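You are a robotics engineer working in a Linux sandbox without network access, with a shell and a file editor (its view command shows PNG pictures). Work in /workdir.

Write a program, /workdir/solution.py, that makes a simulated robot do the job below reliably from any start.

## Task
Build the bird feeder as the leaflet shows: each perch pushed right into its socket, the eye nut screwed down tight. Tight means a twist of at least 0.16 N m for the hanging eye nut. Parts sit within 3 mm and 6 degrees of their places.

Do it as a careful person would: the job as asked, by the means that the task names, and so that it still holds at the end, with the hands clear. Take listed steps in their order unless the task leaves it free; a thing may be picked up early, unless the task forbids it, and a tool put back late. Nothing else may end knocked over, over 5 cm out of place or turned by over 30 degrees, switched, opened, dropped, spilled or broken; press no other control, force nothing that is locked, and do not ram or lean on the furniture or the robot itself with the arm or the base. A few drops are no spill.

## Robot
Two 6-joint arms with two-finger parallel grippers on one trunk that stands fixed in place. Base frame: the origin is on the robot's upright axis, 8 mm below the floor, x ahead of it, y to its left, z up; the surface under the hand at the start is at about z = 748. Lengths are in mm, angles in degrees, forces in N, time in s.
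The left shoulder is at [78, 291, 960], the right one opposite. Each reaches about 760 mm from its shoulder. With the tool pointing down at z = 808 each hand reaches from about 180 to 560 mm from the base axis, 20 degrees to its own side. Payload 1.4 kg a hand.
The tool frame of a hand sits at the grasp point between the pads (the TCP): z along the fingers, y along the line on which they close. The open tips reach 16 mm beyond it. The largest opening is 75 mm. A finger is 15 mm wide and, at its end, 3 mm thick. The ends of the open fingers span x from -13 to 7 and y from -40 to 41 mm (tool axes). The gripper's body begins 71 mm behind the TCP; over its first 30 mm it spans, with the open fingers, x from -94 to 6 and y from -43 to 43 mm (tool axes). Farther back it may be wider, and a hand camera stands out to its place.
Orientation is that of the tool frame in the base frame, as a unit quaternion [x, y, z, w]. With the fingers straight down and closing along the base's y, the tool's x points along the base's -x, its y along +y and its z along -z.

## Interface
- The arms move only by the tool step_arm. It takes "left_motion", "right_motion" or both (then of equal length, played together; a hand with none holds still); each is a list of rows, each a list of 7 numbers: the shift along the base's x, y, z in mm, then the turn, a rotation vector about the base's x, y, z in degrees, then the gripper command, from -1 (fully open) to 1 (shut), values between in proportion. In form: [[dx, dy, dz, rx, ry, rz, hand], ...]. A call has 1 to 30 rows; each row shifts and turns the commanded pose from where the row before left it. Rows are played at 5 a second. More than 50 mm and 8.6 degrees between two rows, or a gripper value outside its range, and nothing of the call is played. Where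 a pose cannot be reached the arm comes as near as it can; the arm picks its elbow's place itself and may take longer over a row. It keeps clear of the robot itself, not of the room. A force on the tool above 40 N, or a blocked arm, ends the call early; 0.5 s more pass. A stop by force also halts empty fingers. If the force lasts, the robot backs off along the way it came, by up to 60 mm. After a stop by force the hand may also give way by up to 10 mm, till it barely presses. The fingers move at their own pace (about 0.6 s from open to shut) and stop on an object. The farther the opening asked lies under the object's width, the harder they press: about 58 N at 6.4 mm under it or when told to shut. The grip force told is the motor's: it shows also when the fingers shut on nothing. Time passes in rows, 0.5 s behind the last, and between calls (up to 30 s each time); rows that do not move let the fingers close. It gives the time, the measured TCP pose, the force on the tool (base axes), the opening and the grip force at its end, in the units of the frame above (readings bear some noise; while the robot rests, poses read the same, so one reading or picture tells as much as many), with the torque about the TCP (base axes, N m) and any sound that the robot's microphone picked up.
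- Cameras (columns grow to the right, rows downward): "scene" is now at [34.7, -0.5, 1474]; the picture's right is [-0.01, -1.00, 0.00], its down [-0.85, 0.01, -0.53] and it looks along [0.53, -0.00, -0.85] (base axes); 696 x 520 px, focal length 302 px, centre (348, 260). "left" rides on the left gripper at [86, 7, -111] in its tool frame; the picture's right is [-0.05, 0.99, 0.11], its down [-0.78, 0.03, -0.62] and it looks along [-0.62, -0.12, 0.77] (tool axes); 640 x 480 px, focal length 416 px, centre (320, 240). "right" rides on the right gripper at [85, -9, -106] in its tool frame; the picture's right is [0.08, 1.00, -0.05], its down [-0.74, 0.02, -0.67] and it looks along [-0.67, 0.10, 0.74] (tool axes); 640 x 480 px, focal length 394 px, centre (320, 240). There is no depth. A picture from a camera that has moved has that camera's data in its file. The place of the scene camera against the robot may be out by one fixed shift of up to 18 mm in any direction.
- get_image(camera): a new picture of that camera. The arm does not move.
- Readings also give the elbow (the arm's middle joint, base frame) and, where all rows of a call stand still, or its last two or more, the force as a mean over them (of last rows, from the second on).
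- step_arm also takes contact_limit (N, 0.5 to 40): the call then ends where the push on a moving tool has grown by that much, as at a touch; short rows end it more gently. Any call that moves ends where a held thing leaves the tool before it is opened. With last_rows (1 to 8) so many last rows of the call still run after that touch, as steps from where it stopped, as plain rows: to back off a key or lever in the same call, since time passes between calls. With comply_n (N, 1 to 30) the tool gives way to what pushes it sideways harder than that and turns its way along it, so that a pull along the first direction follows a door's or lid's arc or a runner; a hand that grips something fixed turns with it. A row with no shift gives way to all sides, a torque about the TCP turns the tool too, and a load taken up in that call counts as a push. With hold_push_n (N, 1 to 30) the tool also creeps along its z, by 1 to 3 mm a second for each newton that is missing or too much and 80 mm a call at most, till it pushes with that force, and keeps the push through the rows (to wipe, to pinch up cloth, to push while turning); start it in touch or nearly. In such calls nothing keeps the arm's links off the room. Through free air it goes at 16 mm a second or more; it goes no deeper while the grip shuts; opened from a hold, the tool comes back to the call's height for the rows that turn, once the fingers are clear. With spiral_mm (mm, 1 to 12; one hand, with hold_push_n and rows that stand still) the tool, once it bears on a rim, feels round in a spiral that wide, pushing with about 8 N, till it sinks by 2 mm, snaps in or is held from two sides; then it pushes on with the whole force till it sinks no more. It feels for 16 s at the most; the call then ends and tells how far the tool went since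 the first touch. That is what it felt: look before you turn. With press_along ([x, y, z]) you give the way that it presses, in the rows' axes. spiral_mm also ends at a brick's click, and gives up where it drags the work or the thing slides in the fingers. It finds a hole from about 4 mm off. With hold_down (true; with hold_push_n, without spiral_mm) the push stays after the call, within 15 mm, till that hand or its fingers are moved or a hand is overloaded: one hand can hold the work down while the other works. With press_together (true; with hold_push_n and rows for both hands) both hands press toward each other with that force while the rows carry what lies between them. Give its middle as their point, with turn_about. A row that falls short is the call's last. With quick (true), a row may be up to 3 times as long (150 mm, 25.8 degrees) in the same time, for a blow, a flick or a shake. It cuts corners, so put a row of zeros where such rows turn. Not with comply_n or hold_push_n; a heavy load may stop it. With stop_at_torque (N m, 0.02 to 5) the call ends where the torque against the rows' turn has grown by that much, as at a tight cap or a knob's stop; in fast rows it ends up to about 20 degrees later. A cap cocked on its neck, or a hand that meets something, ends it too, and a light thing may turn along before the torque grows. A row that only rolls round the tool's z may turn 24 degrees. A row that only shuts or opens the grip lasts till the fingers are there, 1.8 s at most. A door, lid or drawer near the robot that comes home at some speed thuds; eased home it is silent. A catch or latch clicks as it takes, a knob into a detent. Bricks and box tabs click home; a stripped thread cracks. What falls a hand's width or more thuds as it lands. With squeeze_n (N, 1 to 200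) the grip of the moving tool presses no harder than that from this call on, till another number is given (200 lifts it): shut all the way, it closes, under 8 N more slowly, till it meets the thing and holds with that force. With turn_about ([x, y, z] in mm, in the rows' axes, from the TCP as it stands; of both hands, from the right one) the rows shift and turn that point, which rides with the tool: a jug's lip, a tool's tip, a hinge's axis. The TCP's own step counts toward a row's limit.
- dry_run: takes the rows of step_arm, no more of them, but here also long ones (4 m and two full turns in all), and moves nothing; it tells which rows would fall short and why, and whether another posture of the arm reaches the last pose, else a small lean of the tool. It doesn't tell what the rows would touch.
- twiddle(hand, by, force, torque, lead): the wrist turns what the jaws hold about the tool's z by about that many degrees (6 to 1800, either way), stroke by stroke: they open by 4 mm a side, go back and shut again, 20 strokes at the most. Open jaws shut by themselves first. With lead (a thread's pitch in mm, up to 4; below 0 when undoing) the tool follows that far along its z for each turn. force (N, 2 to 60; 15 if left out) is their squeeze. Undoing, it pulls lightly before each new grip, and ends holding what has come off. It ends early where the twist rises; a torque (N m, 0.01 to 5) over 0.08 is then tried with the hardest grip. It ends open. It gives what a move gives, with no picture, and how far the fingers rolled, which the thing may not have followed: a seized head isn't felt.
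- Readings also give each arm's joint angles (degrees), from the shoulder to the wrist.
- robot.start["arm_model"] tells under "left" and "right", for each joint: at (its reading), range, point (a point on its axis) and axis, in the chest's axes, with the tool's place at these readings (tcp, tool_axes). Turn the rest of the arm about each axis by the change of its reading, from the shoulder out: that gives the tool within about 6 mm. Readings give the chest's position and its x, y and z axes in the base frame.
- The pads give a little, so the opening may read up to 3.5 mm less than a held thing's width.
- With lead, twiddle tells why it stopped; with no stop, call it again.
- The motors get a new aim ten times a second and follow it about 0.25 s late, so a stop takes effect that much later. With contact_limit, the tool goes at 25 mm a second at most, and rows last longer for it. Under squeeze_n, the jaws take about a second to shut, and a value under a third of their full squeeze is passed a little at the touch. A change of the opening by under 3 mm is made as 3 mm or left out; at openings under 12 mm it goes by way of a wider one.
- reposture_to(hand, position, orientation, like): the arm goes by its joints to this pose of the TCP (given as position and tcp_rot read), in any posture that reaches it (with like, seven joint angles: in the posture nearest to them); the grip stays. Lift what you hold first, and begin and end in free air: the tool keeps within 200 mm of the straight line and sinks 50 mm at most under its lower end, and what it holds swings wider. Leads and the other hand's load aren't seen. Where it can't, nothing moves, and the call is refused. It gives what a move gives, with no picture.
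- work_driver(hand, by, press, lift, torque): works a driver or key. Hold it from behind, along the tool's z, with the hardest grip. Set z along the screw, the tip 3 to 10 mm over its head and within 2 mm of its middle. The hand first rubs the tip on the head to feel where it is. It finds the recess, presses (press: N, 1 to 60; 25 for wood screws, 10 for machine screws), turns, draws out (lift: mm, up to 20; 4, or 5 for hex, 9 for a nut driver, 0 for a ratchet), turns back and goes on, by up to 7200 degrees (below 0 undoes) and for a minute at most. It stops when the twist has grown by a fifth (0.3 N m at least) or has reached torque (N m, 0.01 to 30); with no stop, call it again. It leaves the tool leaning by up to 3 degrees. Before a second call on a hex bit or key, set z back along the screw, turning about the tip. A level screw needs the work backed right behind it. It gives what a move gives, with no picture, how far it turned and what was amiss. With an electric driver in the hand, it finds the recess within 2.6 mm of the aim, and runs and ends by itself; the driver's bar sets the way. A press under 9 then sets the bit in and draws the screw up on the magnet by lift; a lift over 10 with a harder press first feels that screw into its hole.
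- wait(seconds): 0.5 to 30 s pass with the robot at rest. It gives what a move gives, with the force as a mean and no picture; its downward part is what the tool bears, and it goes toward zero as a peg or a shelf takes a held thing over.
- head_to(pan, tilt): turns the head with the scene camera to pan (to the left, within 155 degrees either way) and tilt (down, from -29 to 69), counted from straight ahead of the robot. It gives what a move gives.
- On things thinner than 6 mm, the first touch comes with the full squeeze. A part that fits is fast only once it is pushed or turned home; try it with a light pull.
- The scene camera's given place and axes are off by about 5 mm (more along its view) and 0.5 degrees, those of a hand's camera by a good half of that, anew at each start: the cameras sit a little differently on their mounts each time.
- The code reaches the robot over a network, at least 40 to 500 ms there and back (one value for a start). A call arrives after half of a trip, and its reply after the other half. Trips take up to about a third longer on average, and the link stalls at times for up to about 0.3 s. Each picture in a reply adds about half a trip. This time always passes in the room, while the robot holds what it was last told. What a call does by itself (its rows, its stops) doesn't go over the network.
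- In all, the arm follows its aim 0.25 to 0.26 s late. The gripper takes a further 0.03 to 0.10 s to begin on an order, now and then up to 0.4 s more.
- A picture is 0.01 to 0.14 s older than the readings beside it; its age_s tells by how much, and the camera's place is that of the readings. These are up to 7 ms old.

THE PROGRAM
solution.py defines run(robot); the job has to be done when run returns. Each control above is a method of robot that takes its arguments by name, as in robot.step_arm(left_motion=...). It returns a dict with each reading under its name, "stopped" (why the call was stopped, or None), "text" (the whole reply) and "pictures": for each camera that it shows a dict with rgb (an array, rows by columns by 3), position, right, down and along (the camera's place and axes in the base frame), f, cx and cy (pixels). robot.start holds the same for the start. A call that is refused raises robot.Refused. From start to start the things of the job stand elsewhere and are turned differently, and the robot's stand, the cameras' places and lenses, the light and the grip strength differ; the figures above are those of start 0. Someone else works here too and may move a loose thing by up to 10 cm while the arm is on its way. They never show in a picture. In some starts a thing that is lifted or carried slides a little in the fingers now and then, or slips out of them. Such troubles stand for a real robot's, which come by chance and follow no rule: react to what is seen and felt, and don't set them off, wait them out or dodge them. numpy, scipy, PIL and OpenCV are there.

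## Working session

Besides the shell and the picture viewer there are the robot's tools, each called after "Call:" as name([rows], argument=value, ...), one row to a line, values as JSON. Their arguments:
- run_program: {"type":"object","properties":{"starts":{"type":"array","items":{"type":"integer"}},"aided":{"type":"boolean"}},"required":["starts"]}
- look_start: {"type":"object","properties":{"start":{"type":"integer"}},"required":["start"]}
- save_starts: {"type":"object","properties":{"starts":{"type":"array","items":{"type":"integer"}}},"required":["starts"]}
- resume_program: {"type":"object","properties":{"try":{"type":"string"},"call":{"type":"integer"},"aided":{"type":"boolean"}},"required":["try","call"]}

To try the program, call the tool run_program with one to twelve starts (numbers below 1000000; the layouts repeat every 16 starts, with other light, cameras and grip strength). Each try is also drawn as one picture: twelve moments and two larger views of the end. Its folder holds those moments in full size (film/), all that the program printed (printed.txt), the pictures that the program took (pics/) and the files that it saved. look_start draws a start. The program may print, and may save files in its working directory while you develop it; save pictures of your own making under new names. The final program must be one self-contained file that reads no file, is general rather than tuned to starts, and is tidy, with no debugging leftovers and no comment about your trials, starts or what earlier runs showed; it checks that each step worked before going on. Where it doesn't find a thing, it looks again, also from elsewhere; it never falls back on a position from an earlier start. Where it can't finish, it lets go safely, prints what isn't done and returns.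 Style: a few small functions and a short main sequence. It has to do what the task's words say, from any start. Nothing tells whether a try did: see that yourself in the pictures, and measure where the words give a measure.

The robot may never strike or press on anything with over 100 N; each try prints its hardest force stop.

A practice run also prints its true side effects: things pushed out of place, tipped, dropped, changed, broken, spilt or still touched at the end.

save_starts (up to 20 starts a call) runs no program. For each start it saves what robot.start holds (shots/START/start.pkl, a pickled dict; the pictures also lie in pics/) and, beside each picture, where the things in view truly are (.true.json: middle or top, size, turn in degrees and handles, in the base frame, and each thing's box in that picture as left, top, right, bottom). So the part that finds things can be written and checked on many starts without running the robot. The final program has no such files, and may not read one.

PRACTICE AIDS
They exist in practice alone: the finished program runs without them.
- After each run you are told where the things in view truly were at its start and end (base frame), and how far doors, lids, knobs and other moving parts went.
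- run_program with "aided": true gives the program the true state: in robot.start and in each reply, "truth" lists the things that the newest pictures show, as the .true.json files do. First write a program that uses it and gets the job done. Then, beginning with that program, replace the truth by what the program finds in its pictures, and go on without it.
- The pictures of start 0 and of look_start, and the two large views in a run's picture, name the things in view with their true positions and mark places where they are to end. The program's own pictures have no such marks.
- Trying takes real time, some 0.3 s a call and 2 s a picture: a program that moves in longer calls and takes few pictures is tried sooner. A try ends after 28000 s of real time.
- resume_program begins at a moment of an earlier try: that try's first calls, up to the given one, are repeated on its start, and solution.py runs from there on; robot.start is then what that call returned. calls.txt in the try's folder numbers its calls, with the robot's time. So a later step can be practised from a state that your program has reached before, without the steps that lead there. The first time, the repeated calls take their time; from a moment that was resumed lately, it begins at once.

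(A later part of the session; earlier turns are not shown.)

```bash
cd /workdir && ls && wc -l src/*.py && diff -r tmp/src_v13 src | head -200
```

```text
ed.py
exp.py
pics
runs
shots
solution.py
src
start0
tmp
tools
   120 src/a_geometry.py
   143 src/b_shapes.py
   102 src/c_belief.py
   165 src/d_arm.py
   260 src/e_vision.py
    99 src/f_world.py
   312 src/g_motion.py
   371 src/h_handling.py
   106 src/i_stack.py
   279 src/j_perch.py
   102 src/k_nut.py
   245 src/l_detect.py
    62 src/m_survey.py
   105 src/z_main.py
  2471 total
diff -r tmp/src_v13/h_handling.py src/h_handling.py
71c71
<         return crossing(*grid((0, 180), (50, 56, 62) if stretch else (0, 20, 40)), 0, 7)
---
>         return crossing(*grid((-22, 0, 22, 158, 180, 202) if stretch > 1 else (0, 180), range(0, 61 if stretch else 41, 10)), 0, 7)
92a93,98
> def suited(world, part, place, grips):
>     """The grips for a part at this place: on a perch that lies on the table they are shallower."""
>     low = part.kind == "perch" and origin(place)[2] < world.level + 9
>     return backed(grips, low * 5.6 / np.maximum(-(place @ grips)[:, 2, 2], 0.6))
> 
> 
94c100
<     tools, points = place @ grips, scenery(world, part)
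---
>     tools, points = place @ suited(world, part, place, grips), scenery(world, part)
125,126d130
<             if part.kind == "perch" and origin(place)[2] < world.level + 9:
<                 grips = backed(grips, 5.6 / np.maximum(-(place @ grips)[:, 2, 2], 0.6))
131c135
<                 best = score.max(), arm, grips[score.argmax()]
---
>                 best = score.max(), arm, suited(world, part, place, grips)[score.argmax()]
159a164,175
> def poise(world, arm, part, grip):
>     """Goes to where the last stretch to a grip begins, and anew if the part is then not seen midway before the jaws."""
>     for attempt in range(3):
>         if attempt:
>             glide(world, arm, backed(arm.pose(), 20))
>         settle(world, arm, poised(part.kind, part.pose() @ grip), 3)
>         confirm(world, arm, part, [part])
>         note("poised", (inv(arm.pose()) @ part.pose() @ grip)[1, 3])
>         if abs((inv(arm.pose()) @ part.pose() @ grip)[1, 3]) < 5:
>             break
> 
> 
169,170c185
<     settle(world, arm, poised(part.kind, part.pose() @ grip), 3)
<     confirm(world, arm, part, [part])
---
>     poise(world, arm, part, grip)
245c260
<     """Carries a part to the place on the table that rating likes best."""
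---
>     """Carries a part to a place on the table that rating likes, and no farther than need be."""
257,258c272,274
<             plans.append((min(score, rating(place)) * (1 + 2 * (place[2, 2] > 0.7)), arm, grip, place))
<         if sum(plan[0] > 6 for plan in plans) > 8:
---
>             score = min(score, rating(place), 8) * (1 + 2 * (place[2, 2] > 0.7))
>             plans.append((score / (1 + norm(origin(place - part.pose())) / 200), arm, grip, place))
>         if sum(plan[0] > 4 for plan in plans) > 12:
diff -r tmp/src_v13/i_stack.py src/i_stack.py
5,6c5,6
< # Where the narrow bores begin over the foot, and how deep the wide parts reach into each other.
< BORES, SPIGOT = {"cone": 0, "lid": 0, "roof": 19.9, "nut": 0}, 6.5
---
> # From which height over the foot the narrow bores are reckoned, and how deep the wide parts reach into each other.
> BORES, SPIGOT = {"cone": 0, "lid": 0, "roof": 19.9, "nut": -1.2}, 6.5
47c47
<         if norm(origin(goal) - origin(arm.pose())) > 12:
---
>         if norm(origin(goal) - origin(arm.pose())) > 12 and settle(world, arm, goal, tries=1) > 9:
diff -r tmp/src_v13/j_perch.py src/j_perch.py
204c204
<         if abs(askew) > 4:
---
>         if ring is world.stack[-1] and abs(askew) > 4:
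206c206
<         else:
---
>         elif ring is world.stack[-1]:
```

```bash
cd /workdir && cat src/j_perch.py
```

```text
# ---------------------------------------------------------------- the perches

PERCH_SEAT, PERCH_TRAVEL = 63.7, 19.3
HOLD_DOWN, FIRM_PUSH = 12, 12
RING_PLAY, IN_SOCKET = (0.5, 0.5, 0.2, 0.5, 0.5, 2.5), (7, 0.6, 0.6, 0, 2.5, 2.5)
DROOP = pose(-1.3 * Z, -3.5 * Y)
MOUTH_GUARD = Solid([(0, SOCKET_MOUTH + 5), (11, SOCKET_MOUTH), (11, SOCKET_MOUTH + 5)], SHAPES["ring"][2].frame).cloud(4)


def in_socket(world, ring, short=0):
    """The pose of a perch that points at the ring pose from its -x side and is so far short of its seat."""
    return ring @ pose(np.array([-PERCH_SEAT - short, 0, SOCKET_HEIGHT]) * world.scale)


def socket_stages(world, ring):
    return [raised(in_socket(world, ring, 40), 20), in_socket(world, ring, 30), in_socket(world, ring)]


def best_hold(world, arm, ring, points):
    """Score and grip for holding a ring pose away from its -x side, but so that the camera still sees that side."""
    grips = building_grips(world, "ring")[1]
    grips = grips[abs(azimuth(grips[:, :3, 2])) < 145]
    scores = ease(world, arm, placing_poses([ring], grips), points, WIDE_OPEN)
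    best = (np.minimum(scores, 6) * (100 - abs(abs(azimuth(grips[:, :3, 2])) - 132)) + scores).argmax()
    return scores[best], grips[best]


def plan_perch(world, ring, points):
    """Score, pushing arm, its wanted grips, the other's hold and all obstacles, for the -x socket of a ring pose."""
    plans = [(0, None, None, None, None)]
    for arm in world.arms:
        score, hold = best_hold(world, world.other(arm), ring, points)
        if score > 0:
            crowd = np.vstack([points, body_cloud(world.other(arm), [ring @ hold]),
                               apply(ring, np.vstack([CLOUDS["ring"], MOUTH_GUARD]) * world.scale)])
            grips, worth = wanted_grips(world, arm, "perch", socket_stages(world, ring), crowd)
            plans.append((min(score, worth.max(initial=0)), arm, {arm: (grips, worth)}, hold, crowd))
    return max(plans, key=lambda plan: plan[0])


def line_ease(world, line, points):
    """How easily all four perches can be pushed in if they lie along this line."""
    score = 99
    for seat, side in zip(*grid((SEATS[2], SEATS[4]), (0, 180))):
        if score > 0:
            score = min(score, plan_perch(world, on_rod(world, seat) @ spin(Z, line + side - world.line), points)[0])
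    return score


def choose_line(world):
    """Settles along which line the perches will lie, and makes room for the hands if there is none."""
    lines = np.arange(0, 180, 10)
    for attempt in range(8):
        scores = np.array([line_ease(world, line, scenery(world, *world.loose("cone"))) for line in lines])
        world.line = lines[(scores * (4 + (np.roll(scores, 1) > 0) + (np.roll(scores, -1) > 0))).argmax()]
        note("LINE", world.line, scores.round().astype(int))
        if scores.max() > 2 / (1 + attempt) and plan_strokes(world, origin(on_rod(world, SEATS[-1])))[0] > 4:
            return
        make_room(world)
    raise Trouble("there is no room for the perches")


def make_room(world):
    """Drags the base to where both arms reach it, or else shifts the part that is nearest to it."""
    base = world.stack[0]
    here, shifts = origin(base.pose()) * (1, 1, 0), box(np.arange(-100, 101, 10), np.arange(-100, 101, 10), [0])
    gaps = cKDTree(scenery(world, *world.stack)[:, :2]).query(np.linspace(here + 0 * shifts, here + shifts, 6)[..., :2])[0]
    ranges = np.max([norm((here + shifts - origin(arm.mount))[:, :2], axis=1) for arm in world.arms], 0)
    costs = np.maximum(ranges, 660) + 0.1 * norm(shifts, axis=1) + 9 * np.maximum(95 - gaps[1:].min(0), 0)
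    costs += 9 * np.maximum(((here + shifts + Z) @ world.area.T).max(1), 0)
    if len(world.stack) == 1 and costs.min() < costs[len(costs) // 2] - 20:
        drag_base(world, shifts[costs.argmin()])
    else:
        nearest = min(world.loose(*set(KIT) - {"perch"}), key=lambda part: norm((part.cloud() - here)[:, :2], axis=1).min())
        relay(world, nearest, lambda place: norm((origin(place) - here)[:2]) / 20 - 12)


def drag_base(world, shift):
    base, grips = world.stack[0], building_grips(world, "base").reshape(-1, 4, 4)
    goal = pose(shift) @ base.pose()
    wanted = {arm: (grips, taking_ease(world, arm, base, goal, grips)) for arm in world.arms}
    score, arm, grip = best_grip(world, base, base.pose(), wanted)
    if score <= 0:
        raise Trouble("the base cannot be taken")
    note("DRAG", shift, score, arm.name)
    grasp(world, arm, base, grip)
    tool = pose(shift) @ arm.pose()
    bear(world, {arm: 3 * unit(shift)}, 2)
    glide(world, arm, tool, pace=6)
    bear(world, {arm: 0}, 2)
    note("dragged", difference(goal, base.pose()))
    release(world, arm, pose(np.r_[origin(base.pose())[:2], world.level]))
    look(world, arm)


def claim(world, perch, mine, theirs):
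    """High for a perch that is easy to take with my grips and hard to take with the other arm's."""
    own, other = (best_grip(world, perch, perch.pose(), wanted)[0] for wanted in (mine, theirs))
    return 3 * min(own, 3) + 0.2 * own - min(other, 5)


def ring_of(world, socket):
    return world.stack[2 if socket < 2 else 4]


def facing(world, socket):
    """The pose of a ring, turned so that this one of the four sockets lies on its -x side."""
    return ring_of(world, socket).pose() @ spin(Z, 180 * socket)


def shortfall(world, socket, perch):
    """By how much a perch stands farther out of a socket than it should."""
    return -(inv(in_socket(world, facing(world, socket))) @ perch.pose())[0, 3]


def perches_in(world, socket):
    return [part for part in world.parts if part.parent is ring_of(world, socket) and shortfall(world, socket, part) > -PERCH_SEAT]


def offer_perch(world, socket, arm, wanted, crowd):
    """Brings a loose perch before a socket, sees from the side how it is held, and tells how it is turned."""
    holder = world.other(arm)
    perch = max(world.loose("perch"), key=lambda perch: claim(world, perch, wanted, {holder: wanted[arm]}))
    grip = fetch(world, perch, wanted)[1]
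    stages = socket_stages(world, facing(world, socket))
    turn = best_turn(world, arm, stages, grip, crowd)
    attend(world, arm, origin(stages[-1]), placing_poses(stages, turn @ inv(perch.local())))
    perch.loosen((5, 0, 0, 0, 0, 0))
    watch(world, arm)
    before = in_socket(world, facing(world, socket), PERCH_TRAVEL + 12) @ turn
    check_room(world, arm, before, crowd, 3)
    glide(world, arm, carrying(arm, before), 8)
    perch.loosen((3, 0, 0, 0, 0, 0))
    watch(world, arm)
    return turn


def retake_perch(world, socket, arm, wanted, perch):
    """Takes hold of a perch that sticks in its socket, and tells how it is turned."""
    score, _, grip = best_grip(world, perch, perch.pose(), wanted)
    if score <= 0:
        raise Trouble("a perch cannot be taken again")
    grasp(world, arm, perch, grip)
    local = inv(in_socket(world, facing(world, socket))) @ perch.pose()
    return max(TURNS["perch"], key=lambda turn: (turn * local).sum())


def push_home(world, socket, arm, turn):
    """Slides the perch down its socket and pushes it firmly home, shaking it so that it doesn't jam."""
    holder, way = world.other(arm), facing(world, socket)[:3, 0]
    bear(world, {arm: 2 * way, holder: -6 * Z - 3 * way}, 3)
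    glide(world, arm, carrying(arm, in_socket(world, facing(world, socket)) @ turn), 4)
    note("slid", origin(inv(in_socket(world, facing(world, socket))) @ arm.load.pose()))
    for _ in range(3):
        bear(world, {arm: FIRM_PUSH * way, holder: -HOLD_DOWN * Z - FIRM_PUSH * way}, 20, arm)
        note("pushed", origin(inv(in_socket(world, facing(world, socket))) @ arm.load.pose()), norm(arm.force))
        bear(world, {arm: 0, holder: 0})
        note("relaxed", origin(inv(in_socket(world, facing(world, socket))) @ arm.load.pose()))
        if shortfall(world, socket, arm.load) < 1:
            break


def measure_perch(world, socket, perch):
    """Looks from the side, with one hand and if in doubt the other, how deep a perch sits. Tells whether that showed."""
    ring, readings = ring_of(world, socket), []
    world.stack[0].scatter(2)
    ring.loosen(RING_PLAY)
    for arm in sorted(world.arms, key=lambda arm: origin(arm.mount) @ facing(world, socket)[:3, 0]):
        stand_by(world, arm, origin(perch.pose()), azimuth(perch.pose()[:3, 0]))
        view = world.view(arm)
        seek_stack(world, [view])
        perch.put(ring, in_socket(world, facing(world, socket)) @ DROOP, IN_SOCKET)
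        before, share = world.belief.state(), fit_all(view, [perch])[perch] or 0
        note("PERCHED", shortfall(world, socket, perch), azimuth(ring.pose()[:3, 0]), share and agreement(view, perch, view.edges(perch)))
        if share > 0.7 and agreement(view, perch, view.edges(perch)) > 0.53 and shortfall(world, socket, perch) > -2.5:
            readings.append(shortfall(world, socket, perch))
            if readings[-1] < 1.5:
                return True
        world.belief.restore(before)
    perch.put(ring, in_socket(world, facing(world, socket), min(readings, default=0)) @ DROOP, (2, *IN_SOCKET[1:]))
    return bool(readings)


def turn_ring(world, ring, turn):
    """Turns a ring on the rod by so many degrees, or by as much of that as is safe in one go."""
    grips, turn = building_grips(world, "ring").reshape(-1, 4, 4), spin(Z, np.clip(turn, -15, 15))
    score, arm, grip = best_grip(world, ring, ring.pose(), {arm: (grips, 12) for arm in world.arms})
    if score <= 0:
        raise Trouble("a ring cannot be turned")
    make_way(world, world.other(arm), body_cloud(arm, placing_poses([ring.pose()], grip)))
    clasp(world, arm, ring, grip, 25)
    glide(world, arm, ring.pose() @ turn @ inv(ring.pose()) @ arm.pose())
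    ring.put(world.stack[0], ring.pose() @ turn, RING_PLAY)
    let_go(world, arm, "ring")
    look(world, arm)


def fit_perch(world, socket):
    """Pushes a perch into a socket while the other hand holds the ring against the push."""
    ring, begun = ring_of(world, socket), perches_in(world, socket)
    score, arm, wanted, hold, crowd = plan_perch(world, facing(world, socket), scenery(world, ring, *begun))
    if score <= 0:
        askew = wrap(world.line - azimuth(ring.pose()[:3, 0]), 180)
        if ring is world.stack[-1] and abs(askew) > 4:
            turn_ring(world, ring, askew)
        elif ring is world.stack[-1]:
            make_room(world)
        raise Trouble("there is no room to push a perch in")
    note("PERCH", socket, score, arm.name)
    turn = retake_perch(world, socket, arm, wanted, *begun) if begun else offer_perch(world, socket, arm, wanted, crowd)
    perch, holder = arm.load, world.other(arm)
    clasp(world, holder, ring, spin(Z, 180 * socket) @ hold, 40)
    world.stack[0].scatter(0.5)
    ring.loosen(RING_PLAY)
    watch(world, arm)
    if not begun:
        enter(world, arm, lambda: in_socket(world, facing(world, socket), PERCH_TRAVEL - 1) @ turn,
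              turn[0, :3] * PERCH_HALF * world.scale, facing(world, socket)[:3, 0])
    push_home(world, socket, arm, turn)
    release(world, arm, in_socket(world, facing(world, socket)) @ DROOP, ring, IN_SOCKET)
    let_go(world, holder, "ring")
    if not measure_perch(world, socket, perch) and not begun:
        raise Trouble("a perch cannot be made out and has to be felt for")
    if shortfall(world, socket, perch) > 1.5 + 0.5 * world.retries:
        raise Trouble("a perch is not home")


def look_across(world, bearing):
    """Pictures of the feeder from both hands, taken across a bearing."""
    for arm in world.arms:
        stand_by(world, arm, origin(world.stack[3].pose()), bearing)
    return [world.view(arm) for arm in world.arms]


def find_turn(world):
    """Sees from the perches how far the feeder has turned along with the nut."""
    base, perches = world.stack[0], [part for part in world.parts if part.kind == "perch"]
    views = look_across(world, world.line)
    seek(views, [base, world.stack[-2]], base.scatter, (1, 8))
    place, before = base.pose(), world.belief.state()

    def trial(turn):
        world.belief.restore(before)
        base.put(world.table, place @ spin(Z, turn), (0.7, 0.7, 0.5, 0.1, 0.1, 8))
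        return sum((share or 0) ** 3 for view in views for share in fit_all(view, perches).values())

    if trial(0) < 2.5 and trial(max(range(-90, 90, 18), key=trial)) < 1:
        raise Trouble("the perches cannot be made out")
    note("TURN", azimuth(world.stack[2].pose()[:3, 0]))


def check_perch(world, socket):
    """Pushes a perch in again if it has worked loose, or if it cannot be made out at a second look."""
    for perch in perches_in(world, socket):
        seen = measure_perch(world, socket, perch)
        if not seen and not world.retries:
            raise Trouble("the perch cannot be made out")
        if seen and shortfall(world, socket, perch) < 1.9 + 0.2 * world.retries:
            return
    fit_perch(world, socket)


def true_up(world):
    """Turns the upper ring until its perches are seen to lie over the lower ones."""
    lower, upper = world.stack[2], world.stack[4]
    for attempt in range(5):
        views = look_across(world, world.line + 60)
        for ring in (lower, upper):
            ring.loosen((0, 0, 0, 0, 0, 3))
        seek_stack(world, views)
        for view in views:
            fit_all(view, [part for part in world.parts if part.kind == "perch"])
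        error = wrap(azimuth(lower.pose()[:3, 0]) - azimuth(upper.pose()[:3, 0]), 180)
        note("TRUE UP", error)
        if abs(error) < 2 + 0.3 * attempt + world.retries:
            return
        turn_ring(world, upper, error)
    raise Trouble("the perches are not in one line")
```

```bash
cd /workdir && cat src/f_world.py src/z_main.py
```

```text
# ---------------------------------------------------------------- the robot in its room

KIT = ["base", "roof", "ring", "ring", "lid", "cone", "tube", "tube"] + ["perch"] * 4 + ["nut"]


class World:
    """The robot's controls together with all that is known about the room."""

    def __init__(self, robot):
        self.robot, self.belief, self.rng = robot, Belief(), np.random.default_rng(0)
        self.growth = self.belief.add([0])[0]
        self.table = Frame(self.belief, None, slide(Z, 745), (0, 0, 7, 0, 0, 0))
        self.arms = [Arm(self.belief, name, robot.start) for name in ("left", "right")]
        neck = Frame(self.belief, None, np.eye(4), (9, 9, 9, 0, 0, 0))
        self.head = Frame(self.belief, neck, camera_pose(robot.start["pictures"]["scene"]), (5, 5, 8, 0.6, 0.6, 0.6))
        self.parts, self.stack, self.retries = [], [], 0
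        self.missing = [Part(self, kind, np.eye(4), np.zeros(6)) for kind in KIT]
        self.fixtures, self.rest, self.grain, self.line = PLATFORM, None, None, 90
        self.area = ConvexHull(box((420, 620), (-300, 300))).equations
        for arm in self.arms:
            fit(View(self, robot.start["pictures"][arm.name], arm.camera), arm)
        self.belief.fade([self.growth], [0.04], 0)

    @property
    def scale(self):
        return 1 + self.belief.mean[self.growth]

    @property
    def level(self):
        return origin(self.table.pose())[2]

    def other(self, arm):
        return self.arms[arm is self.arms[0]]

    def loose(self, *kinds):
        """The parts, of any kind or of these, that lie on the table."""
        return [part for part in self.parts
                if part.parent is self.table and part not in self.stack and part.kind in (kinds or SHAPES)]

    def lose(self, part):
        self.parts.remove(part)
        self.missing.append(part)

    def whims(self, count):
        """Factors on scores that make a choice vary the more, the more often a step has failed."""
        return self.rng.uniform(1 - 0.15 * self.retries, 1, count)

    def call(self, control, **arguments):
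        reply = getattr(self.robot, control)(**arguments)
        for arm in self.arms:
            arm.follow(arm.reading(reply))
            arm.opening, arm.posture = max(reply[arm.name + "_grip_width"], 0), reply[arm.name + "_joint angles"]
        return reply

    def view(self, arm=None):
        """A new picture from a hand's camera, or from the head's."""
        name = arm.name if arm else "scene"
        picture = self.robot.get_image(camera=name)["pictures"][name]
        if arm:
            arm.follow(camera_pose(picture) @ inv(arm.camera_mount))
        else:
            self.head.nominal = camera_pose(picture)
        return View(self, picture, arm.camera if arm else self.head)


def look(world, arm, parts=None):
    """Fits the parts, by default all, to a new picture and tells for each whether it was found."""
    return fit_all(world.view(arm), parts or world.parts)


def seek(views, parts, unsettle, doubts):
    """Fits parts to pictures, more widely as long as they fit badly. Gives the best share that any of them has."""
    belief, trials = views[0].world.belief, []
    before = belief.state()
    for doubt in doubts:
        belief.restore(before)
        unsettle(doubt)
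        shares = [share for view in views for share in fit_all(view, parts).values() if share is not None] or [0]
        share = np.maximum(shares, CHANCE_FIT).mean()
        trials.append((share - 0.12 - 0.03 * len(trials) if trials else max(share, 0.5), max(shares), belief.state()))
        if trials[-1][0] > 0.7:
            break
    _, share, state = max(trials, key=lambda trial: trial[0])
    belief.restore(state)
    note("seek", parts[0].kind, np.array([trial[0] for trial in trials]), "WIDE" * (state is not trials[0][2]))
    return share


def seek_stack(world, views, doubts=(0, 4, 12)):
    """Finds the feeder again, which may have been nudged, and tells whether that worked."""

    def unsettle(doubt):
        world.stack[0].scatter(doubt)
        world.stack[0].loosen((0, 0, 0, 0, 0, doubt * (len(world.stack) > 2)))
        for arm in world.arms:
            world.belief.cov[arm.play, arm.play] += np.square(min(doubt, 6) * np.array(JOINT_PLAY))

    return seek(views, world.stack, unsettle, doubts)

# ---------------------------------------------------------------- the job

def put_aside(world, arm):
    """Puts the load down at a free place, if possible just as it was picked up."""
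    part, turns = arm.load, TURNS[arm.load.kind]
    grips = {arm: (turns @ inv(part.local()), np.r_[12, [3] * len(turns[1:])])}
    for height in (0, 6, 12, 20):
        plans = [(*best_grip(world, part, raised(place, height + 4), grips), place) for place in free_places(world, part, 150)]
        score, _, grip, place = max(plans, key=lambda plan: plan[0], default=[0] * 4)
        if score > 0:
            note("ASIDE", part.kind, score, height, origin(place))
            goal = raised(place, height) @ grip @ part.local()
            return set_down(world, arm, goal, goal[2, 3] - place[2, 3])
    raise Trouble(f"there is no place for the {part.kind}")


def free_hands(world):
    """Takes both hands off the feeder. A load that has slipped out is missing, or else has fallen down the rod."""
    bear(world, {arm: 0 for arm in world.arms})
    for arm in sorted(world.arms, key=lambda arm: not arm.load):
        part, arm.lag = arm.load, Lag()
        if part in world.stack:
            release(world, arm, pose(np.r_[origin(part.pose())[:2], world.level]))
        elif part and arm.opening > 3:
            lift(world, arm)
        elif part:
            arm.load, seat = None, on_rod(world, SEATS[len(world.stack)])
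            if norm((origin(part.pose()) - origin(seat))[:2]) > 25 or part.kind == "perch":
                world.lose(part)
            part.put(world.stack[0], pose(origin(seat), azimuth(part.pose()[:3, 0]) * Z), ON_ROD)
        if not arm.load and not arm.grip:
            set_jaws(world, arm, min(arm.opening + 30, WIDE_OPEN))
            glide(world, arm, backed(arm.pose(), 70))


def recover(world):
    """Finds again whatever has gone astray, and empties both hands."""
    free_hands(world)
    survey(world, False)
    for arm in world.arms:
        if arm.load:
            put_aside(world, arm)


def insist(world, step, *arguments):
    """Does one step of the job, and starts it afresh after any mishap. Gives the last mishap if it never worked."""
    for world.retries in range(6):
        try:
            if world.retries:
                recover(world)
            step(world, *arguments)
            return None
        except Exception as error:
            note("TROUBLE", error if isinstance(error, Trouble) else __import__("traceback").format_exc())
            mishap = error
    return mishap


def withdraw(world):
    """Puts down whatever is still held and parks both hands."""
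    if not all(arm.grip for arm in world.arms):
        free_hands(world)
    for arm in world.arms:
        if arm.load:
            put_aside(world, arm)
        hover(world, arm)


STEPS = [
    ("finding the parts", survey, True),
    ("mapping the table", map_room),
    ("making room round the base", choose_line),
    ("cone", stack, "cone"),
    ("lower ring", stack, "ring"),
    ("first perch", fit_perch, 0),
    ("second perch", fit_perch, 1),
    ("lower tube", stack, "tube"),
    ("upper ring", stack, "ring"),
    ("third perch", fit_perch, 2),
    ("fourth perch", fit_perch, 3),
    ("lining up the perches", true_up),
    ("upper tube", stack, "tube"),
    ("lid", stack, "lid"),
    ("roof", stack, "roof"),
    ("eye nut", stack, "nut"),
    ("tightening the nut", screw_down),
    ("finding the perches again", find_turn),
    *[(f"checking perch {socket + 1}", check_perch, socket) for socket in range(4)],
]


def run(robot):
    world = World(robot)
    for done, (name, step, *arguments) in enumerate(STEPS):
        note("STEP", name)
        mishap = insist(world, step, *arguments)
        if mishap:
            print(f"Gave up at {name}: {mishap}. Not done:", ", ".join(rest[0] for rest in STEPS[done:]))
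            break
        trace_step(world, name)
    else:
        print("The feeder is built.")
    for _ in range(3):
        with suppress(Trouble, robot.Refused):
            return withdraw(world)
```

```bash
cd /workdir && cat src/e_vision.py
```

```text
# ---------------------------------------------------------------- fitting parts to pictures

GAMMA, CHANCE_FIT = 1.6, 0.35
EDGE_COLOURS = np.array([(0.2, 0.3, 0.1), (-1.5, 1.5, 0), (0, 1, -1)], np.float32)


def sample(image, pixels):
    pixels = pixels.astype(np.float32)
    return cv2.remap(image, pixels[..., 0], pixels[..., 1], cv2.INTER_LINEAR, borderMode=cv2.BORDER_REPLICATE)


class View:
    """A picture, the camera that took it, and where the robot blocks the sight."""

    def __init__(self, world, picture, camera):
        self.world, self.camera, self.rgb = world, camera, picture["rgb"]
        self.focal, self.centre = picture["f"], np.array([picture["cx"], picture["cy"]]) - 0.5
        self.light = cv2.GaussianBlur(self.rgb.astype(np.float32) ** GAMMA, (0, 0), 0.7)
        self.robot_depth = self.draw_robot()

    def project(self, local):
        return local[..., :2] / np.maximum(local[..., 2:], 1) * self.focal + self.centre

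    def draw_robot(self):
        depth = np.full(self.rgb.shape[:2], np.inf, np.float32)
        eye, outlines = inv(self.camera.pose()), []
        for arm in self.world.arms:
            pieces = arm.pieces(arm.joints, arm.opening)
            for hull, frame in pieces[:5] if arm.camera is self.camera else pieces:
                corners = apply(eye @ frame, hull.corners)
                if corners[:, 2].max() > 20:
                    outlines.append((corners[:, 2].min(), self.project(corners).clip(-3000, 3000)))
        for near, pixels in sorted(outlines, key=lambda outline: -outline[0]):
            cv2.fillConvexPoly(depth, cv2.convexHull(pixels.astype(np.int32)), float(near))
        return cv2.erode(depth, np.ones((9, 9), np.uint8))

    def edges(self, part):
        """The rows of the part's edges that should show in this picture. The tips of thin parts count thrice."""
        camera, shape, hand = self.camera.pose(), part.shape(), self.camera.parent
        if part is hand:
            return finger_edges()
        eye = apply(inv(shape), origin(camera))
        step = np.clip(4 * norm(eye - CLOUDS[part.kind], axis=1).min() / self.focal, 1.2, 5)
        rows = np.vstack([solid.edges(eye, step) for solid in SHAPES[part.kind]])
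        local = apply(inv(camera) @ shape, rows[:, :3])
        pixels = self.project(local)
        keep = (local[:, 2] > 40) & (pixels > 4).all(1) & (pixels < np.array(self.rgb.shape[1::-1]) - 5).all(1)
        screens = [(solid, other.shape()) for other in self.world.parts for solid in SHAPES[other.kind]
                   if other.kind != "tube" or other is part]
        if part.kind == "perch" and part.parent is hand:
            screens += hand.pieces(hand.joints, hand.opening)[:4]
        else:
            keep[keep] = self.robot_depth[tuple(pixels[keep, ::-1].astype(int).T)] > local[keep, 2]
        for body, frame in screens:
            if keep.any():
                keep[keep] = ~body.hides(apply(inv(frame) @ shape, rows[keep, :3]), apply(inv(frame), origin(camera)))
        tips = abs(rows[:, 0]) > PERCH_HALF - 2 if part.kind == "perch" else rows[:, 2] * rows[:, 9] > ROD_TOP - 2
        return np.repeat(rows, keep * (1 + 2 * tips), 0)

    def outline(self, part, rows):
        """Pixels, outward normals and pixel motion (per shift, turn and growth of the part) of edge rows."""
        shape = inv(self.camera.pose()) @ part.shape()
        local, scale = apply(shape, rows[:, :3]), self.world.scale
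        optics = np.concatenate([np.tile(np.eye(2), (len(rows), 1, 1)), -(local[:, :2] / local[:, 2:])[..., None]], 2)
        moves = optics * self.focal / local[:, 2, None, None] @ shape[:3, :3]
        tangents, outward = (np.einsum("nij,nj->ni", moves, rows[:, k:k + 3]) for k in (3, 6))
        normals = unit(tangents[:, ::-1] * (1, -1))
        normals *= np.where((normals * outward).sum(1, keepdims=True) < 0, -1, 1)
        motion = [moves / scale, np.cross(rows[:, None, :3], moves) * RAD, moves @ rows[:, :3, None] / scale]
        return self.project(local), normals, np.concatenate(motion, 2)

    def profiles(self, pixels, normals, reach):
        """Edge strength along each normal, at half-pixel steps from -reach to reach."""
        steps = np.arange(-reach - 0.5, reach + 0.6, 0.5)
        line = pixels[:, None] + steps[:, None] * normals[:, None]
        sideways = normals[:, None, ::-1] * (1, -1)
        light = np.mean([sample(self.light, line + offset * sideways) for offset in (-1.5, 0, 1.5)], 0)
        level = (cv2.blur(light, (35, 1)) ** (1 / GAMMA) + 15) ** GAMMA
        return norm((light[:, 2:] - light[:, :-2]) / level[:, 1:-1] @ EDGE_COLOURS.T, axis=2) / GAMMA

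    def match(self, part, rows, reach):
        """The offset to the best edge near each edge row, its strength, and the trust in it."""
        pixels, normals, _ = self.outline(part, rows)
        strength = self.profiles(pixels, normals, reach + 1) * (1.6 if part.kind == "tube" else 1)
        steps = np.arange(-reach - 0.5, reach + 0.6, 0.5)
        before, middle, after = strength[:, :-2], strength[:, 1:-1], strength[:, 2:]
        peaks = ((middle >= before) & (middle > after)) * middle
        best = np.arange(len(pixels)), (np.minimum(peaks, 0.12) * np.exp(-(steps / reach) ** 2)).argmax(1)
        bend = np.minimum(before - 2 * middle + after, -1e-9)[best]
        offsets = steps[best[1]] + np.clip(0.25 * (before - after)[best] / bend, -0.5, 0.5)
        return offsets, peaks[best], np.clip(peaks[best] / 0.04 - 0.4, 0, 1)

    @cached_property
    def slopes(self):
        level = (cv2.blur(self.light, (17, 17)) ** (1 / GAMMA) + 15) ** GAMMA
        return [cv2.GaussianBlur(slope / level, (0, 0), 1) @ EDGE_COLOURS.T / GAMMA for slope in np.gradient(self.light, axis=(1, 0))]

    def support(self, part, rows, steps):
        """How strong the picture's edges are along edge rows after each of these small motions of the part."""
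        if len(rows) < 30:
            return np.zeros(len(steps))
        pixels, normals, motion = self.outline(part, rows)
        shifted = pixels + np.tensordot(steps, motion[..., :6], (1, 2))
        strength = norm(sum(sample(slope, shifted) * share[:, None] for slope, share in zip(self.slopes, np.float32(normals.T))), axis=2)
        return np.average(strength / (strength + 0.03), 1, 1 + rows[:, 9])

    def contrast(self, pixels, normals, width):
        """How evenly the inside of each outline differs in colour from its outside."""
        free = np.isinf(self.robot_depth).astype(np.float32)[..., None]
        tones = np.log(self.rgb.astype(np.float32) + 12)
        tones = np.dstack([tones - 0.7 * tones.mean(2, keepdims=True), free]) * free
        size = int(width) * 2 + 1
        blurred = cv2.blur(tones, (size, size))
        inner, outer = (sample(blurred, pixels + side * width * normals) for side in (-1, 1))
        steps = inner[..., :3] * outer[..., 3:] - outer[..., :3] * inner[..., 3:]
        return norm((steps / (norm(steps, axis=-1, keepdims=True) + 0.2)).mean(1), axis=-1)


def relative_jacobian(view, part):
    """How shift, turn and growth of a part against a camera depend on the belief."""
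    motion = inv(adjoint(part.pose())) @ (part.jacobian() - view.camera.jacobian())
    return np.vstack([motion, np.eye(motion.shape[1])[view.world.growth]])


def search(view, part, rows, jacobian):
    """Tries poses all over the part's uncertainty and moves the mean to the one that fits best."""
    belief, rng = view.world.belief, view.world.rng
    values, vectors = np.linalg.eigh(jacobian @ belief.cov @ jacobian.T)
    root = vectors * np.sqrt(np.maximum(values, 0))
    pixels, normals, motion = view.outline(part, rows[::len(rows) // 150 + 1])
    motion = motion @ root
    across = np.einsum("ni,nij->nj", normals, motion)
    stiffness, axes = np.linalg.eigh(across.T @ across / len(across))
    spread = np.sqrt(np.maximum(stiffness, 1e-9))
    best, blur = np.zeros(7), 1.3 * spread.max()
    while blur > 0.8:
        steps = (rng.normal(size=(900, 7)) * np.minimum(1.3, blur / spread)) @ axes.T
        tries = best + np.vstack([np.zeros(7), steps])
        if blur > 9 and part.kind not in ("perch", "hand") and np.ptp(pixels, axis=0).min() > 25:
            rim = rows[::len(rows) // 150 + 1, 9] > 0
            shifted = pixels[rim] + np.einsum("nij,kj->kni", motion[rim], tries)
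            scores = view.contrast(shifted, normals[rim], blur / 4)
        else:
            reach = int(3 * blur + 2)
            strength = np.minimum(view.profiles(pixels + motion @ best, normals, reach), 0.1) * 10
            strength = cv2.GaussianBlur(strength.astype(np.float32), (0, 1), max(blur / 3, 0.8))
            columns = np.rint(2 * ((tries - best) @ across.T + reach)).astype(int).clip(0, 4 * reach)
            scores = strength[np.arange(len(pixels)), columns].mean(1)
        best = tries[(scores * (1 - 0.006 * (tries ** 2).sum(1))).argmax()]
        blur /= 2
    belief.mean = belief.mean + belief.cov @ jacobian.T @ np.linalg.pinv(root, 1e-5).T @ best


def refine(view, part, rows, jacobian, prior):
    """Pulls the part's edges onto the picture's. Gives the information gained and the share that fits.

    Blur may swell or shrink a silhouette by a part of a pixel, which is fitted along."""
    belief, swelling = view.world.belief, 0
    for reach in (3, 2, 2, 2):
        _, normals, motion = view.outline(part, rows)
        offsets, _, trust = view.match(part, rows, reach)
        misfits = offsets - swelling * rows[:, 9]
        weights = trust / (1 + (misfits / (0.3 * reach)) ** 2)
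        weights *= 6 * min(1, 25 / (weights.sum() + 1e-9))
        slopes = np.c_[np.einsum("ni,nij->nj", normals, motion), rows[:, 9]]
        normal, pulls = slopes.T @ (slopes * weights[:, None]), slopes.T @ (weights * offsets)
        coupling, before = normal[:7, 7] / (normal[7, 7] + 10), belief.mean
        information, pull = normal[:7, :7] - np.outer(coupling, normal[7, :7]), pulls[:7] - coupling * pulls[7]
        belief.mean = prior + belief.gain(jacobian, information) @ (pull + information @ jacobian @ (before - prior))
        swelling = pulls[7] / (normal[7, 7] + 10) - coupling @ jacobian @ (belief.mean - before)
    return information, np.average((abs(misfits) < 1) * trust, weights=(1 + 2 * rows[:, 9]) * (0.5 + trust))


def agreement(view, perch, rows):
    """How well the picture bears out a perch's edges, with one hue inside them. Those across it count as much as all others."""
    pixels, normals, motion = view.outline(perch, rows)
    offsets, strength, trust = view.match(perch, rows, 2)
    hues = np.diff(np.log(sample(view.light, (pixels - 2.5 * normals)[None])[0] + 100)) / GAMMA
    misfits = offsets ** 4 + (norm(hues - np.median(hues, 0), axis=1) / 0.3) ** 4
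    across = (normals * unit(motion[..., 0])).sum(1) ** 4 * (1 + rows[:, 9])
    return np.average((trust + 2 * strength / (strength + 0.15)) / (2 + 2 * misfits), weights=across + across.mean())


def sweep(view, part, rows, jacobian, prior):
    """Moves a perch along its length, where little but its ends tells the place, to where it fits best."""
    belief, steps = view.world.belief, np.linspace(-3.5, 3.5, 101)
    shifts = steps * np.sqrt(jacobian[0] @ belief.cov @ jacobian[0]) - jacobian[0] @ (belief.mean - prior)
    scores = [agreement(view, part, rows + shift * np.eye(10)[0]) for shift in shifts]
    belief.mean[part.index[0]] += shifts[np.argmax(scores - 0.008 * steps ** 2)]


def swing(view, ring):
    """The change of the belief that turns a ring to where its sockets are, if they are plainly not where expected."""
    belief, mean = ring.belief, ring.belief.mean
    degree, turns = np.eye(len(mean))[ring.index[5]], np.arange(-89.5, 90)

    def support(angles):
        belief.mean = mean + angles.mean() * degree
        rows = view.edges(ring)
        scores = view.support(ring, rows[abs(rows[:, 0]) > 30], np.outer(angles - angles.mean(), np.eye(6)[5]))
        belief.mean = mean
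        return scores

    here = support(np.arange(-1, 2)).max()
    scores = np.ravel([support(angles) for angles in turns.reshape(-1, 10)]) if 0 < here < 0.66 else 0 * turns
    if scores.max() < max(0.62, here + 0.1):
        return 0 * degree
    note("SWING", turns[scores.argmax()], here, scores.max())
    ring.loosen((0, 0, 0, 0, 0, 3))
    return turns[scores.argmax()] * degree


def fit(view, part):
    """Updates the belief from one part in one picture, and gives the share of its edges that fit.

    None: it is out of sight. 0: it is not where it was expected."""
    belief, rows = view.world.belief, view.edges(part)
    before = prior = belief.mean
    if rows[:, 9].sum() < 20:
        return None
    jacobian = relative_jacobian(view, part)
    search(view, part, rows, jacobian)
    if part.kind == "perch":
        refine(view, part, rows, jacobian, prior)
        sweep(view, part, rows, jacobian, prior)
    if part.kind == "ring" and view.camera is not view.world.head:
        refine(view, part, rows, jacobian, prior)
        belief.mean, prior = np.array([belief.mean, prior]) + swing(view, part)
        jacobian = relative_jacobian(view, part)
    rows = view.edges(part)
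    if rows[:, 9].sum() >= 20:
        information, share = refine(view, part, rows, jacobian, prior)
        step = jacobian @ (belief.mean - prior)
        surprise = step @ np.linalg.pinv(jacobian @ belief.cov @ jacobian.T, 1e-10) @ step
        trace(view, part, rows, share, surprise)
        if share > 0.5 and surprise < 40:
            belief.tighten(jacobian, information)
            return share
    belief.mean = before
    return 0


def fit_all(view, parts):
    """The shares that fit gives for several parts. As a false first fit misleads the rest, other orders are tried too."""
    belief, trials = view.world.belief, []
    before, order = belief.state(), list(parts)
    for _ in range(3):
        belief.restore(before)
        shares = dict.fromkeys(parts) | {part: fit(view, part) for part in order}
        order = [part for part in order if shares[part] is not None]
        trials.append((sum(shares[part] for part in order), shares, belief.state()))
        if all(shares[part] > 0.74 for part in order):
            break
        order = order[1:] + order[:1]
    _, shares, state = max(trials, key=lambda trial: trial[0])
    belief.restore(state)
    trace_all(view, shares, len(trials))
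    return shares
```

```bash
cd /workdir && grep -n "TRUE UP" runs/048*155*/notes.txt; n=$(grep -n "STEP lining" runs/048*155*/notes.txt | cut -d: -f1); sed -n "$((n-25)),$((n+60))p" runs/048*155*/notes.txt | cut -c1-220; cat tools/refit.py
```

```text
743:[457 t974 w1940] TRUE UP -3.7
760:[472 t1005 w1993] TRUE UP -10.47
775:[490 t1058 w2061] TRUE UP -0.56
[432 t930 w1804] watch [ 0.87 -0.18  1.28 -0.36  0.11  0.48]
[432 t930 w1804] line up [ 2.09 -6.53  0.31]
[433 t937 w1826] settle [-0.59 -0.56 -0.42  0.12 -0.12 -0.08]
[433 t937 w1826] thrust 2.16
[434 t939 w1830] pressed 5.6
[435 t940 w1834] entered 5.41 [ 0.61 -5.51  0.71]
[437 t940 w1839]   look436 left base:.84/12 ring:.54/1 tube:.96/4 ring:.91/17
[437 t940 w1839]   look437 right base:.86/2 tube:.92/3 ring:.56/6
[437 t940 w1839] seek base [0.8] 
[437 t940 w1840] slip [0. 0. 0.] 0.72 0.72
[437 t940 w1840]   look437 right 
[437 t940 w1840]   look436 left perch:.95/0
[437 t940 w1840] seek perch [0.95] 
[437 t940 w1840] watch [ 0.87 -0.02  1.4  -0.41  0.09  0.15]
[440 t946 w1864] slid [ 0.77 -1.31  0.18]
[441 t946 w1865] DRY left hand would fall short: row 15, 17 (row 15: the arm woul
[442 t946 w1866] DRY left hand would fall short: row 19 (row 19: the arm would me
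[444 t951 w1892] pushed [ 3.13 -1.7   0.78] 7.68
[445 t953 w1899] relaxed [ 1.9  -1.42  0.66]
[451 t962 w1919] stand by -0.0 240 5 0.72
[453 t965 w1924]   look453 left base:.62/9 ring:.70/4 tube:.89/2 ring:.85/0
[453 t965 w1924] seek base [0.76] 
[453 t965 w1924]   look453 left perch:.97/17
[453 t965 w1924] PERCHED -0.82 109.61 0.65
[453 t965 w1924] CHECKPOINT fourth_perch call 453
[453 t965 w1924] STEP lining up the perches
[453 t965 w1924] stand by -80.0 240 20 0.77
[454 t972 w1930] stand by 70.0 240 5 0.78
[457 t974 w1939]   look456 left base:.84/13 ring:.55/3 tube:.88/6 ring:.79/4
[457 t974 w1939]   look457 right base:.62/10 ring:.63/3 tube:.87/12 ring:.70/1
[457 t974 w1939] seek base [0.74] 
[457 t974 w1940]   look456 left perch:.93/1 perch:.39/46!
[457 t974 w1940]   look457 right perch:.87/1 perch:.87/1 perch:.85/21 perch:.98/5
[457 t974 w1940] TRUE UP -3.7
[460 t986 w1953]   look459 left base:.81/10 roof:.81/14 ring:.78/4 tube:.81/2 perch:.35/22! ring:.39/0! nut:.89/11
[460 t986 w1953] settle [-0.06 -0.21 -1.26  0.1   0.18  0.23]
[462 t990 w1957]   look461 left ring:.78/7
[462 t990 w1957] settle [ 0.77 -0.1   1.67  0.14 -0.24 -0.17]
[463 t992 w1963] grip ring 56.1 [ 0.57  0.27  1.28  0.04 -0.32 -0.09]
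[468 t998 w1977] SWING 12.5 0.32 0.62
[468 t998 w1978] SWING 13.5 0.32 0.64
[468 t998 w1979] SWING 12.5 0.32 0.63
[468 t998 w1979]   look468 left base:.68/40 roof:.73/19 ring:.79/2 tube:.91/3 perch:.34/49! nut:.85/6
[468 t998 w1979] stand by -70.0 240 20 0.67
[469 t1002 w1983] stand by 70.0 240 20 0.84
[472 t1005 w1989]   look471 left base:.85/3 ring:.60/2 tube:.74/4 ring:.72/8
[472 t1005 w1989]   look472 right base:.78/15 ring:.57/0 tube:.84/0 ring:.83/9
[472 t1005 w1989] seek base [0.74] 
[472 t1005 w1993]   look471 left perch:.93/0 perch:.41/24!
[472 t1005 w1993]   look472 right perch:.97/19 perch:.58/1 perch:.99/3 perch:.95/24
[472 t1005 w1993] TRUE UP -10.47
[476 t1026 w2012]   look475 left base:.73/19 roof:.77/9 ring:.87/3 tube:.83/6 perch:.45/20! nut:.91/4
[476 t1026 w2012] settle [ 1.45  0.16  1.34  0.08 -0.28 -0.08]
[478 t1031 w2017]   look477 left ring:.86/4
[478 t1031 w2017] settle [-0.25 -1.26 -1.62  0.04 -0.07 -0.09]
[479 t1034 w2020] settle [ 0.74 -0.77  1.28 -0.12 -0.14 -0.17]
[480 t1036 w2025] grip ring 56.1 [ 0.86 -0.81  1.2  -0.13 -0.16 -0.17]
[485 t1042 w2043]   look485 left base:.83/1 roof:.83/1 ring:.79/3 tube:.88/10 perch:.40/27! ring:.24/1! nut:.85/4
[485 t1042 w2043] stand by -80.0 240 20 0.77
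[486 t1050 w2049] stand by 60.0 240 5 0.71
[490 t1058 w2059]   look489 left base:.84/4 ring:.57/1 tube:.83/2 ring:.87/3
[490 t1058 w2059]   look490 right base:.58/4 ring:.57/8 tube:.94/3 ring:.68/7
[490 t1058 w2059] seek base [0.73] 
[490 t1058 w2061]   look489 left perch:.95/0 perch:.47/28!
[490 t1058 w2061]   look490 right perch:.91/8 perch:.96/4 perch:.80/6 perch:.91/9
[490 t1058 w2061] TRUE UP -0.56
[490 t1058 w2061] CHECKPOINT lining_up_the_perches call 490
[490 t1058 w2061] STEP upper tube
[490 t1058 w2061] FETCH tube 15.22 left -30.01 55.0
[493 t1073 w2076]   look492 left base:.76/4 roof:.86/4 ring:.63/1 lid:.71/2 tube:.77/1 tube:.85/1 perch:.95/6 perch:1.00/0 ring:.74/1
[493 t1073 w2076] settle [ 0.03 -0.47  0.09  0.06 -0.09 -0.12]
[494 t1073 w2077]   look494 left tube:.65/3 tube:.67/2 tube:.65/3
[494 t1073 w2078] seek tube [0.67 0.5 ] 
[495 t1077 w2081] settle [ 1.03  0.13  0.25  0.13 -0.24 -0.15]
[496 t1080 w2083] grip tube 56.1 [ 0.81  0.55 -0.17  0.14 -0.07  0.02]
[500 t1095 w2102] stand by 60.0 300 5 0.64
[504 t1102 w2114]   look503 left base:.79/18
[504 t1102 w2114]   look504 right base:.70/10 ring:.72/7
[504 t1102 w2114] seek base [0.73] 
[504 t1102 w2114]   look503 left tube:.70/11 tube:.70/1 tube:.69/1
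[504 t1102 w2114]   look504 right tube:.42/5! tube:.43/5! tube:.45/5!
[504 t1102 w2114] seek tube [0.52 0.37 0.34] 
[504 t1102 w2114] watch [-2.44  0.55  1.18 -0.41 -0.38  6.62]
[506 t1106 w2119] sink [-0.25  0.96 -3.11]
[507 t1108 w2121] sink [-1.04  0.85 -3.29]
[508 t1109 w2123] sink [-0.47  0.4  -1.6 ]
import sys,pickle,glob,cv2,os; sys.path.insert(0,'/workdir/tools'); from jj import *
np.set_printoptions(precision=2,suppress=True,linewidth=200)
def files(d): return [f for f in sorted(glob.glob(d+'/pics/*.png'),key=lambda f:int(os.path.basename(f).split('_')[0])) if '/000_' not in f]
def pictures(d):
    L=[(n,k['camera'],r['pictures'][k['camera']]) for n,c,k,r in log(d) if c=='get_image']
    return [(n,name,dict(p,file=f)) for (n,name,p),f in zip(L,files(d)[-len(L):])]
def viewof(w,name,p):
    p=dict(p,rgb=cv2.imread(p['file'])[...,::-1].copy())
    arm={a.name:a for a in w.arms}.get(name)
    if arm: arm.follow(S.camera_pose(p)@S.inv(arm.camera_mount))
    else: w.head.nominal=S.camera_pose(p)
    return S.View(w,p,arm.camera if arm else w.head)
def worlds(d):
    import zlib; V={}
    with open(d+'/views.pkl','rb') as f:
        while 1:
            try: n,name,z=pickle.load(f); V[n]=z
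            except EOFError: return lambda n: pickle.loads(zlib.decompress(V[n]))
def notes(d):
    import re; return [(int(m[1]),m[2]) for l in open(d+'/notes.txt') for m in [re.match(r'\[(\d+) \S+ \S+ (.*)',l)] if m]
```

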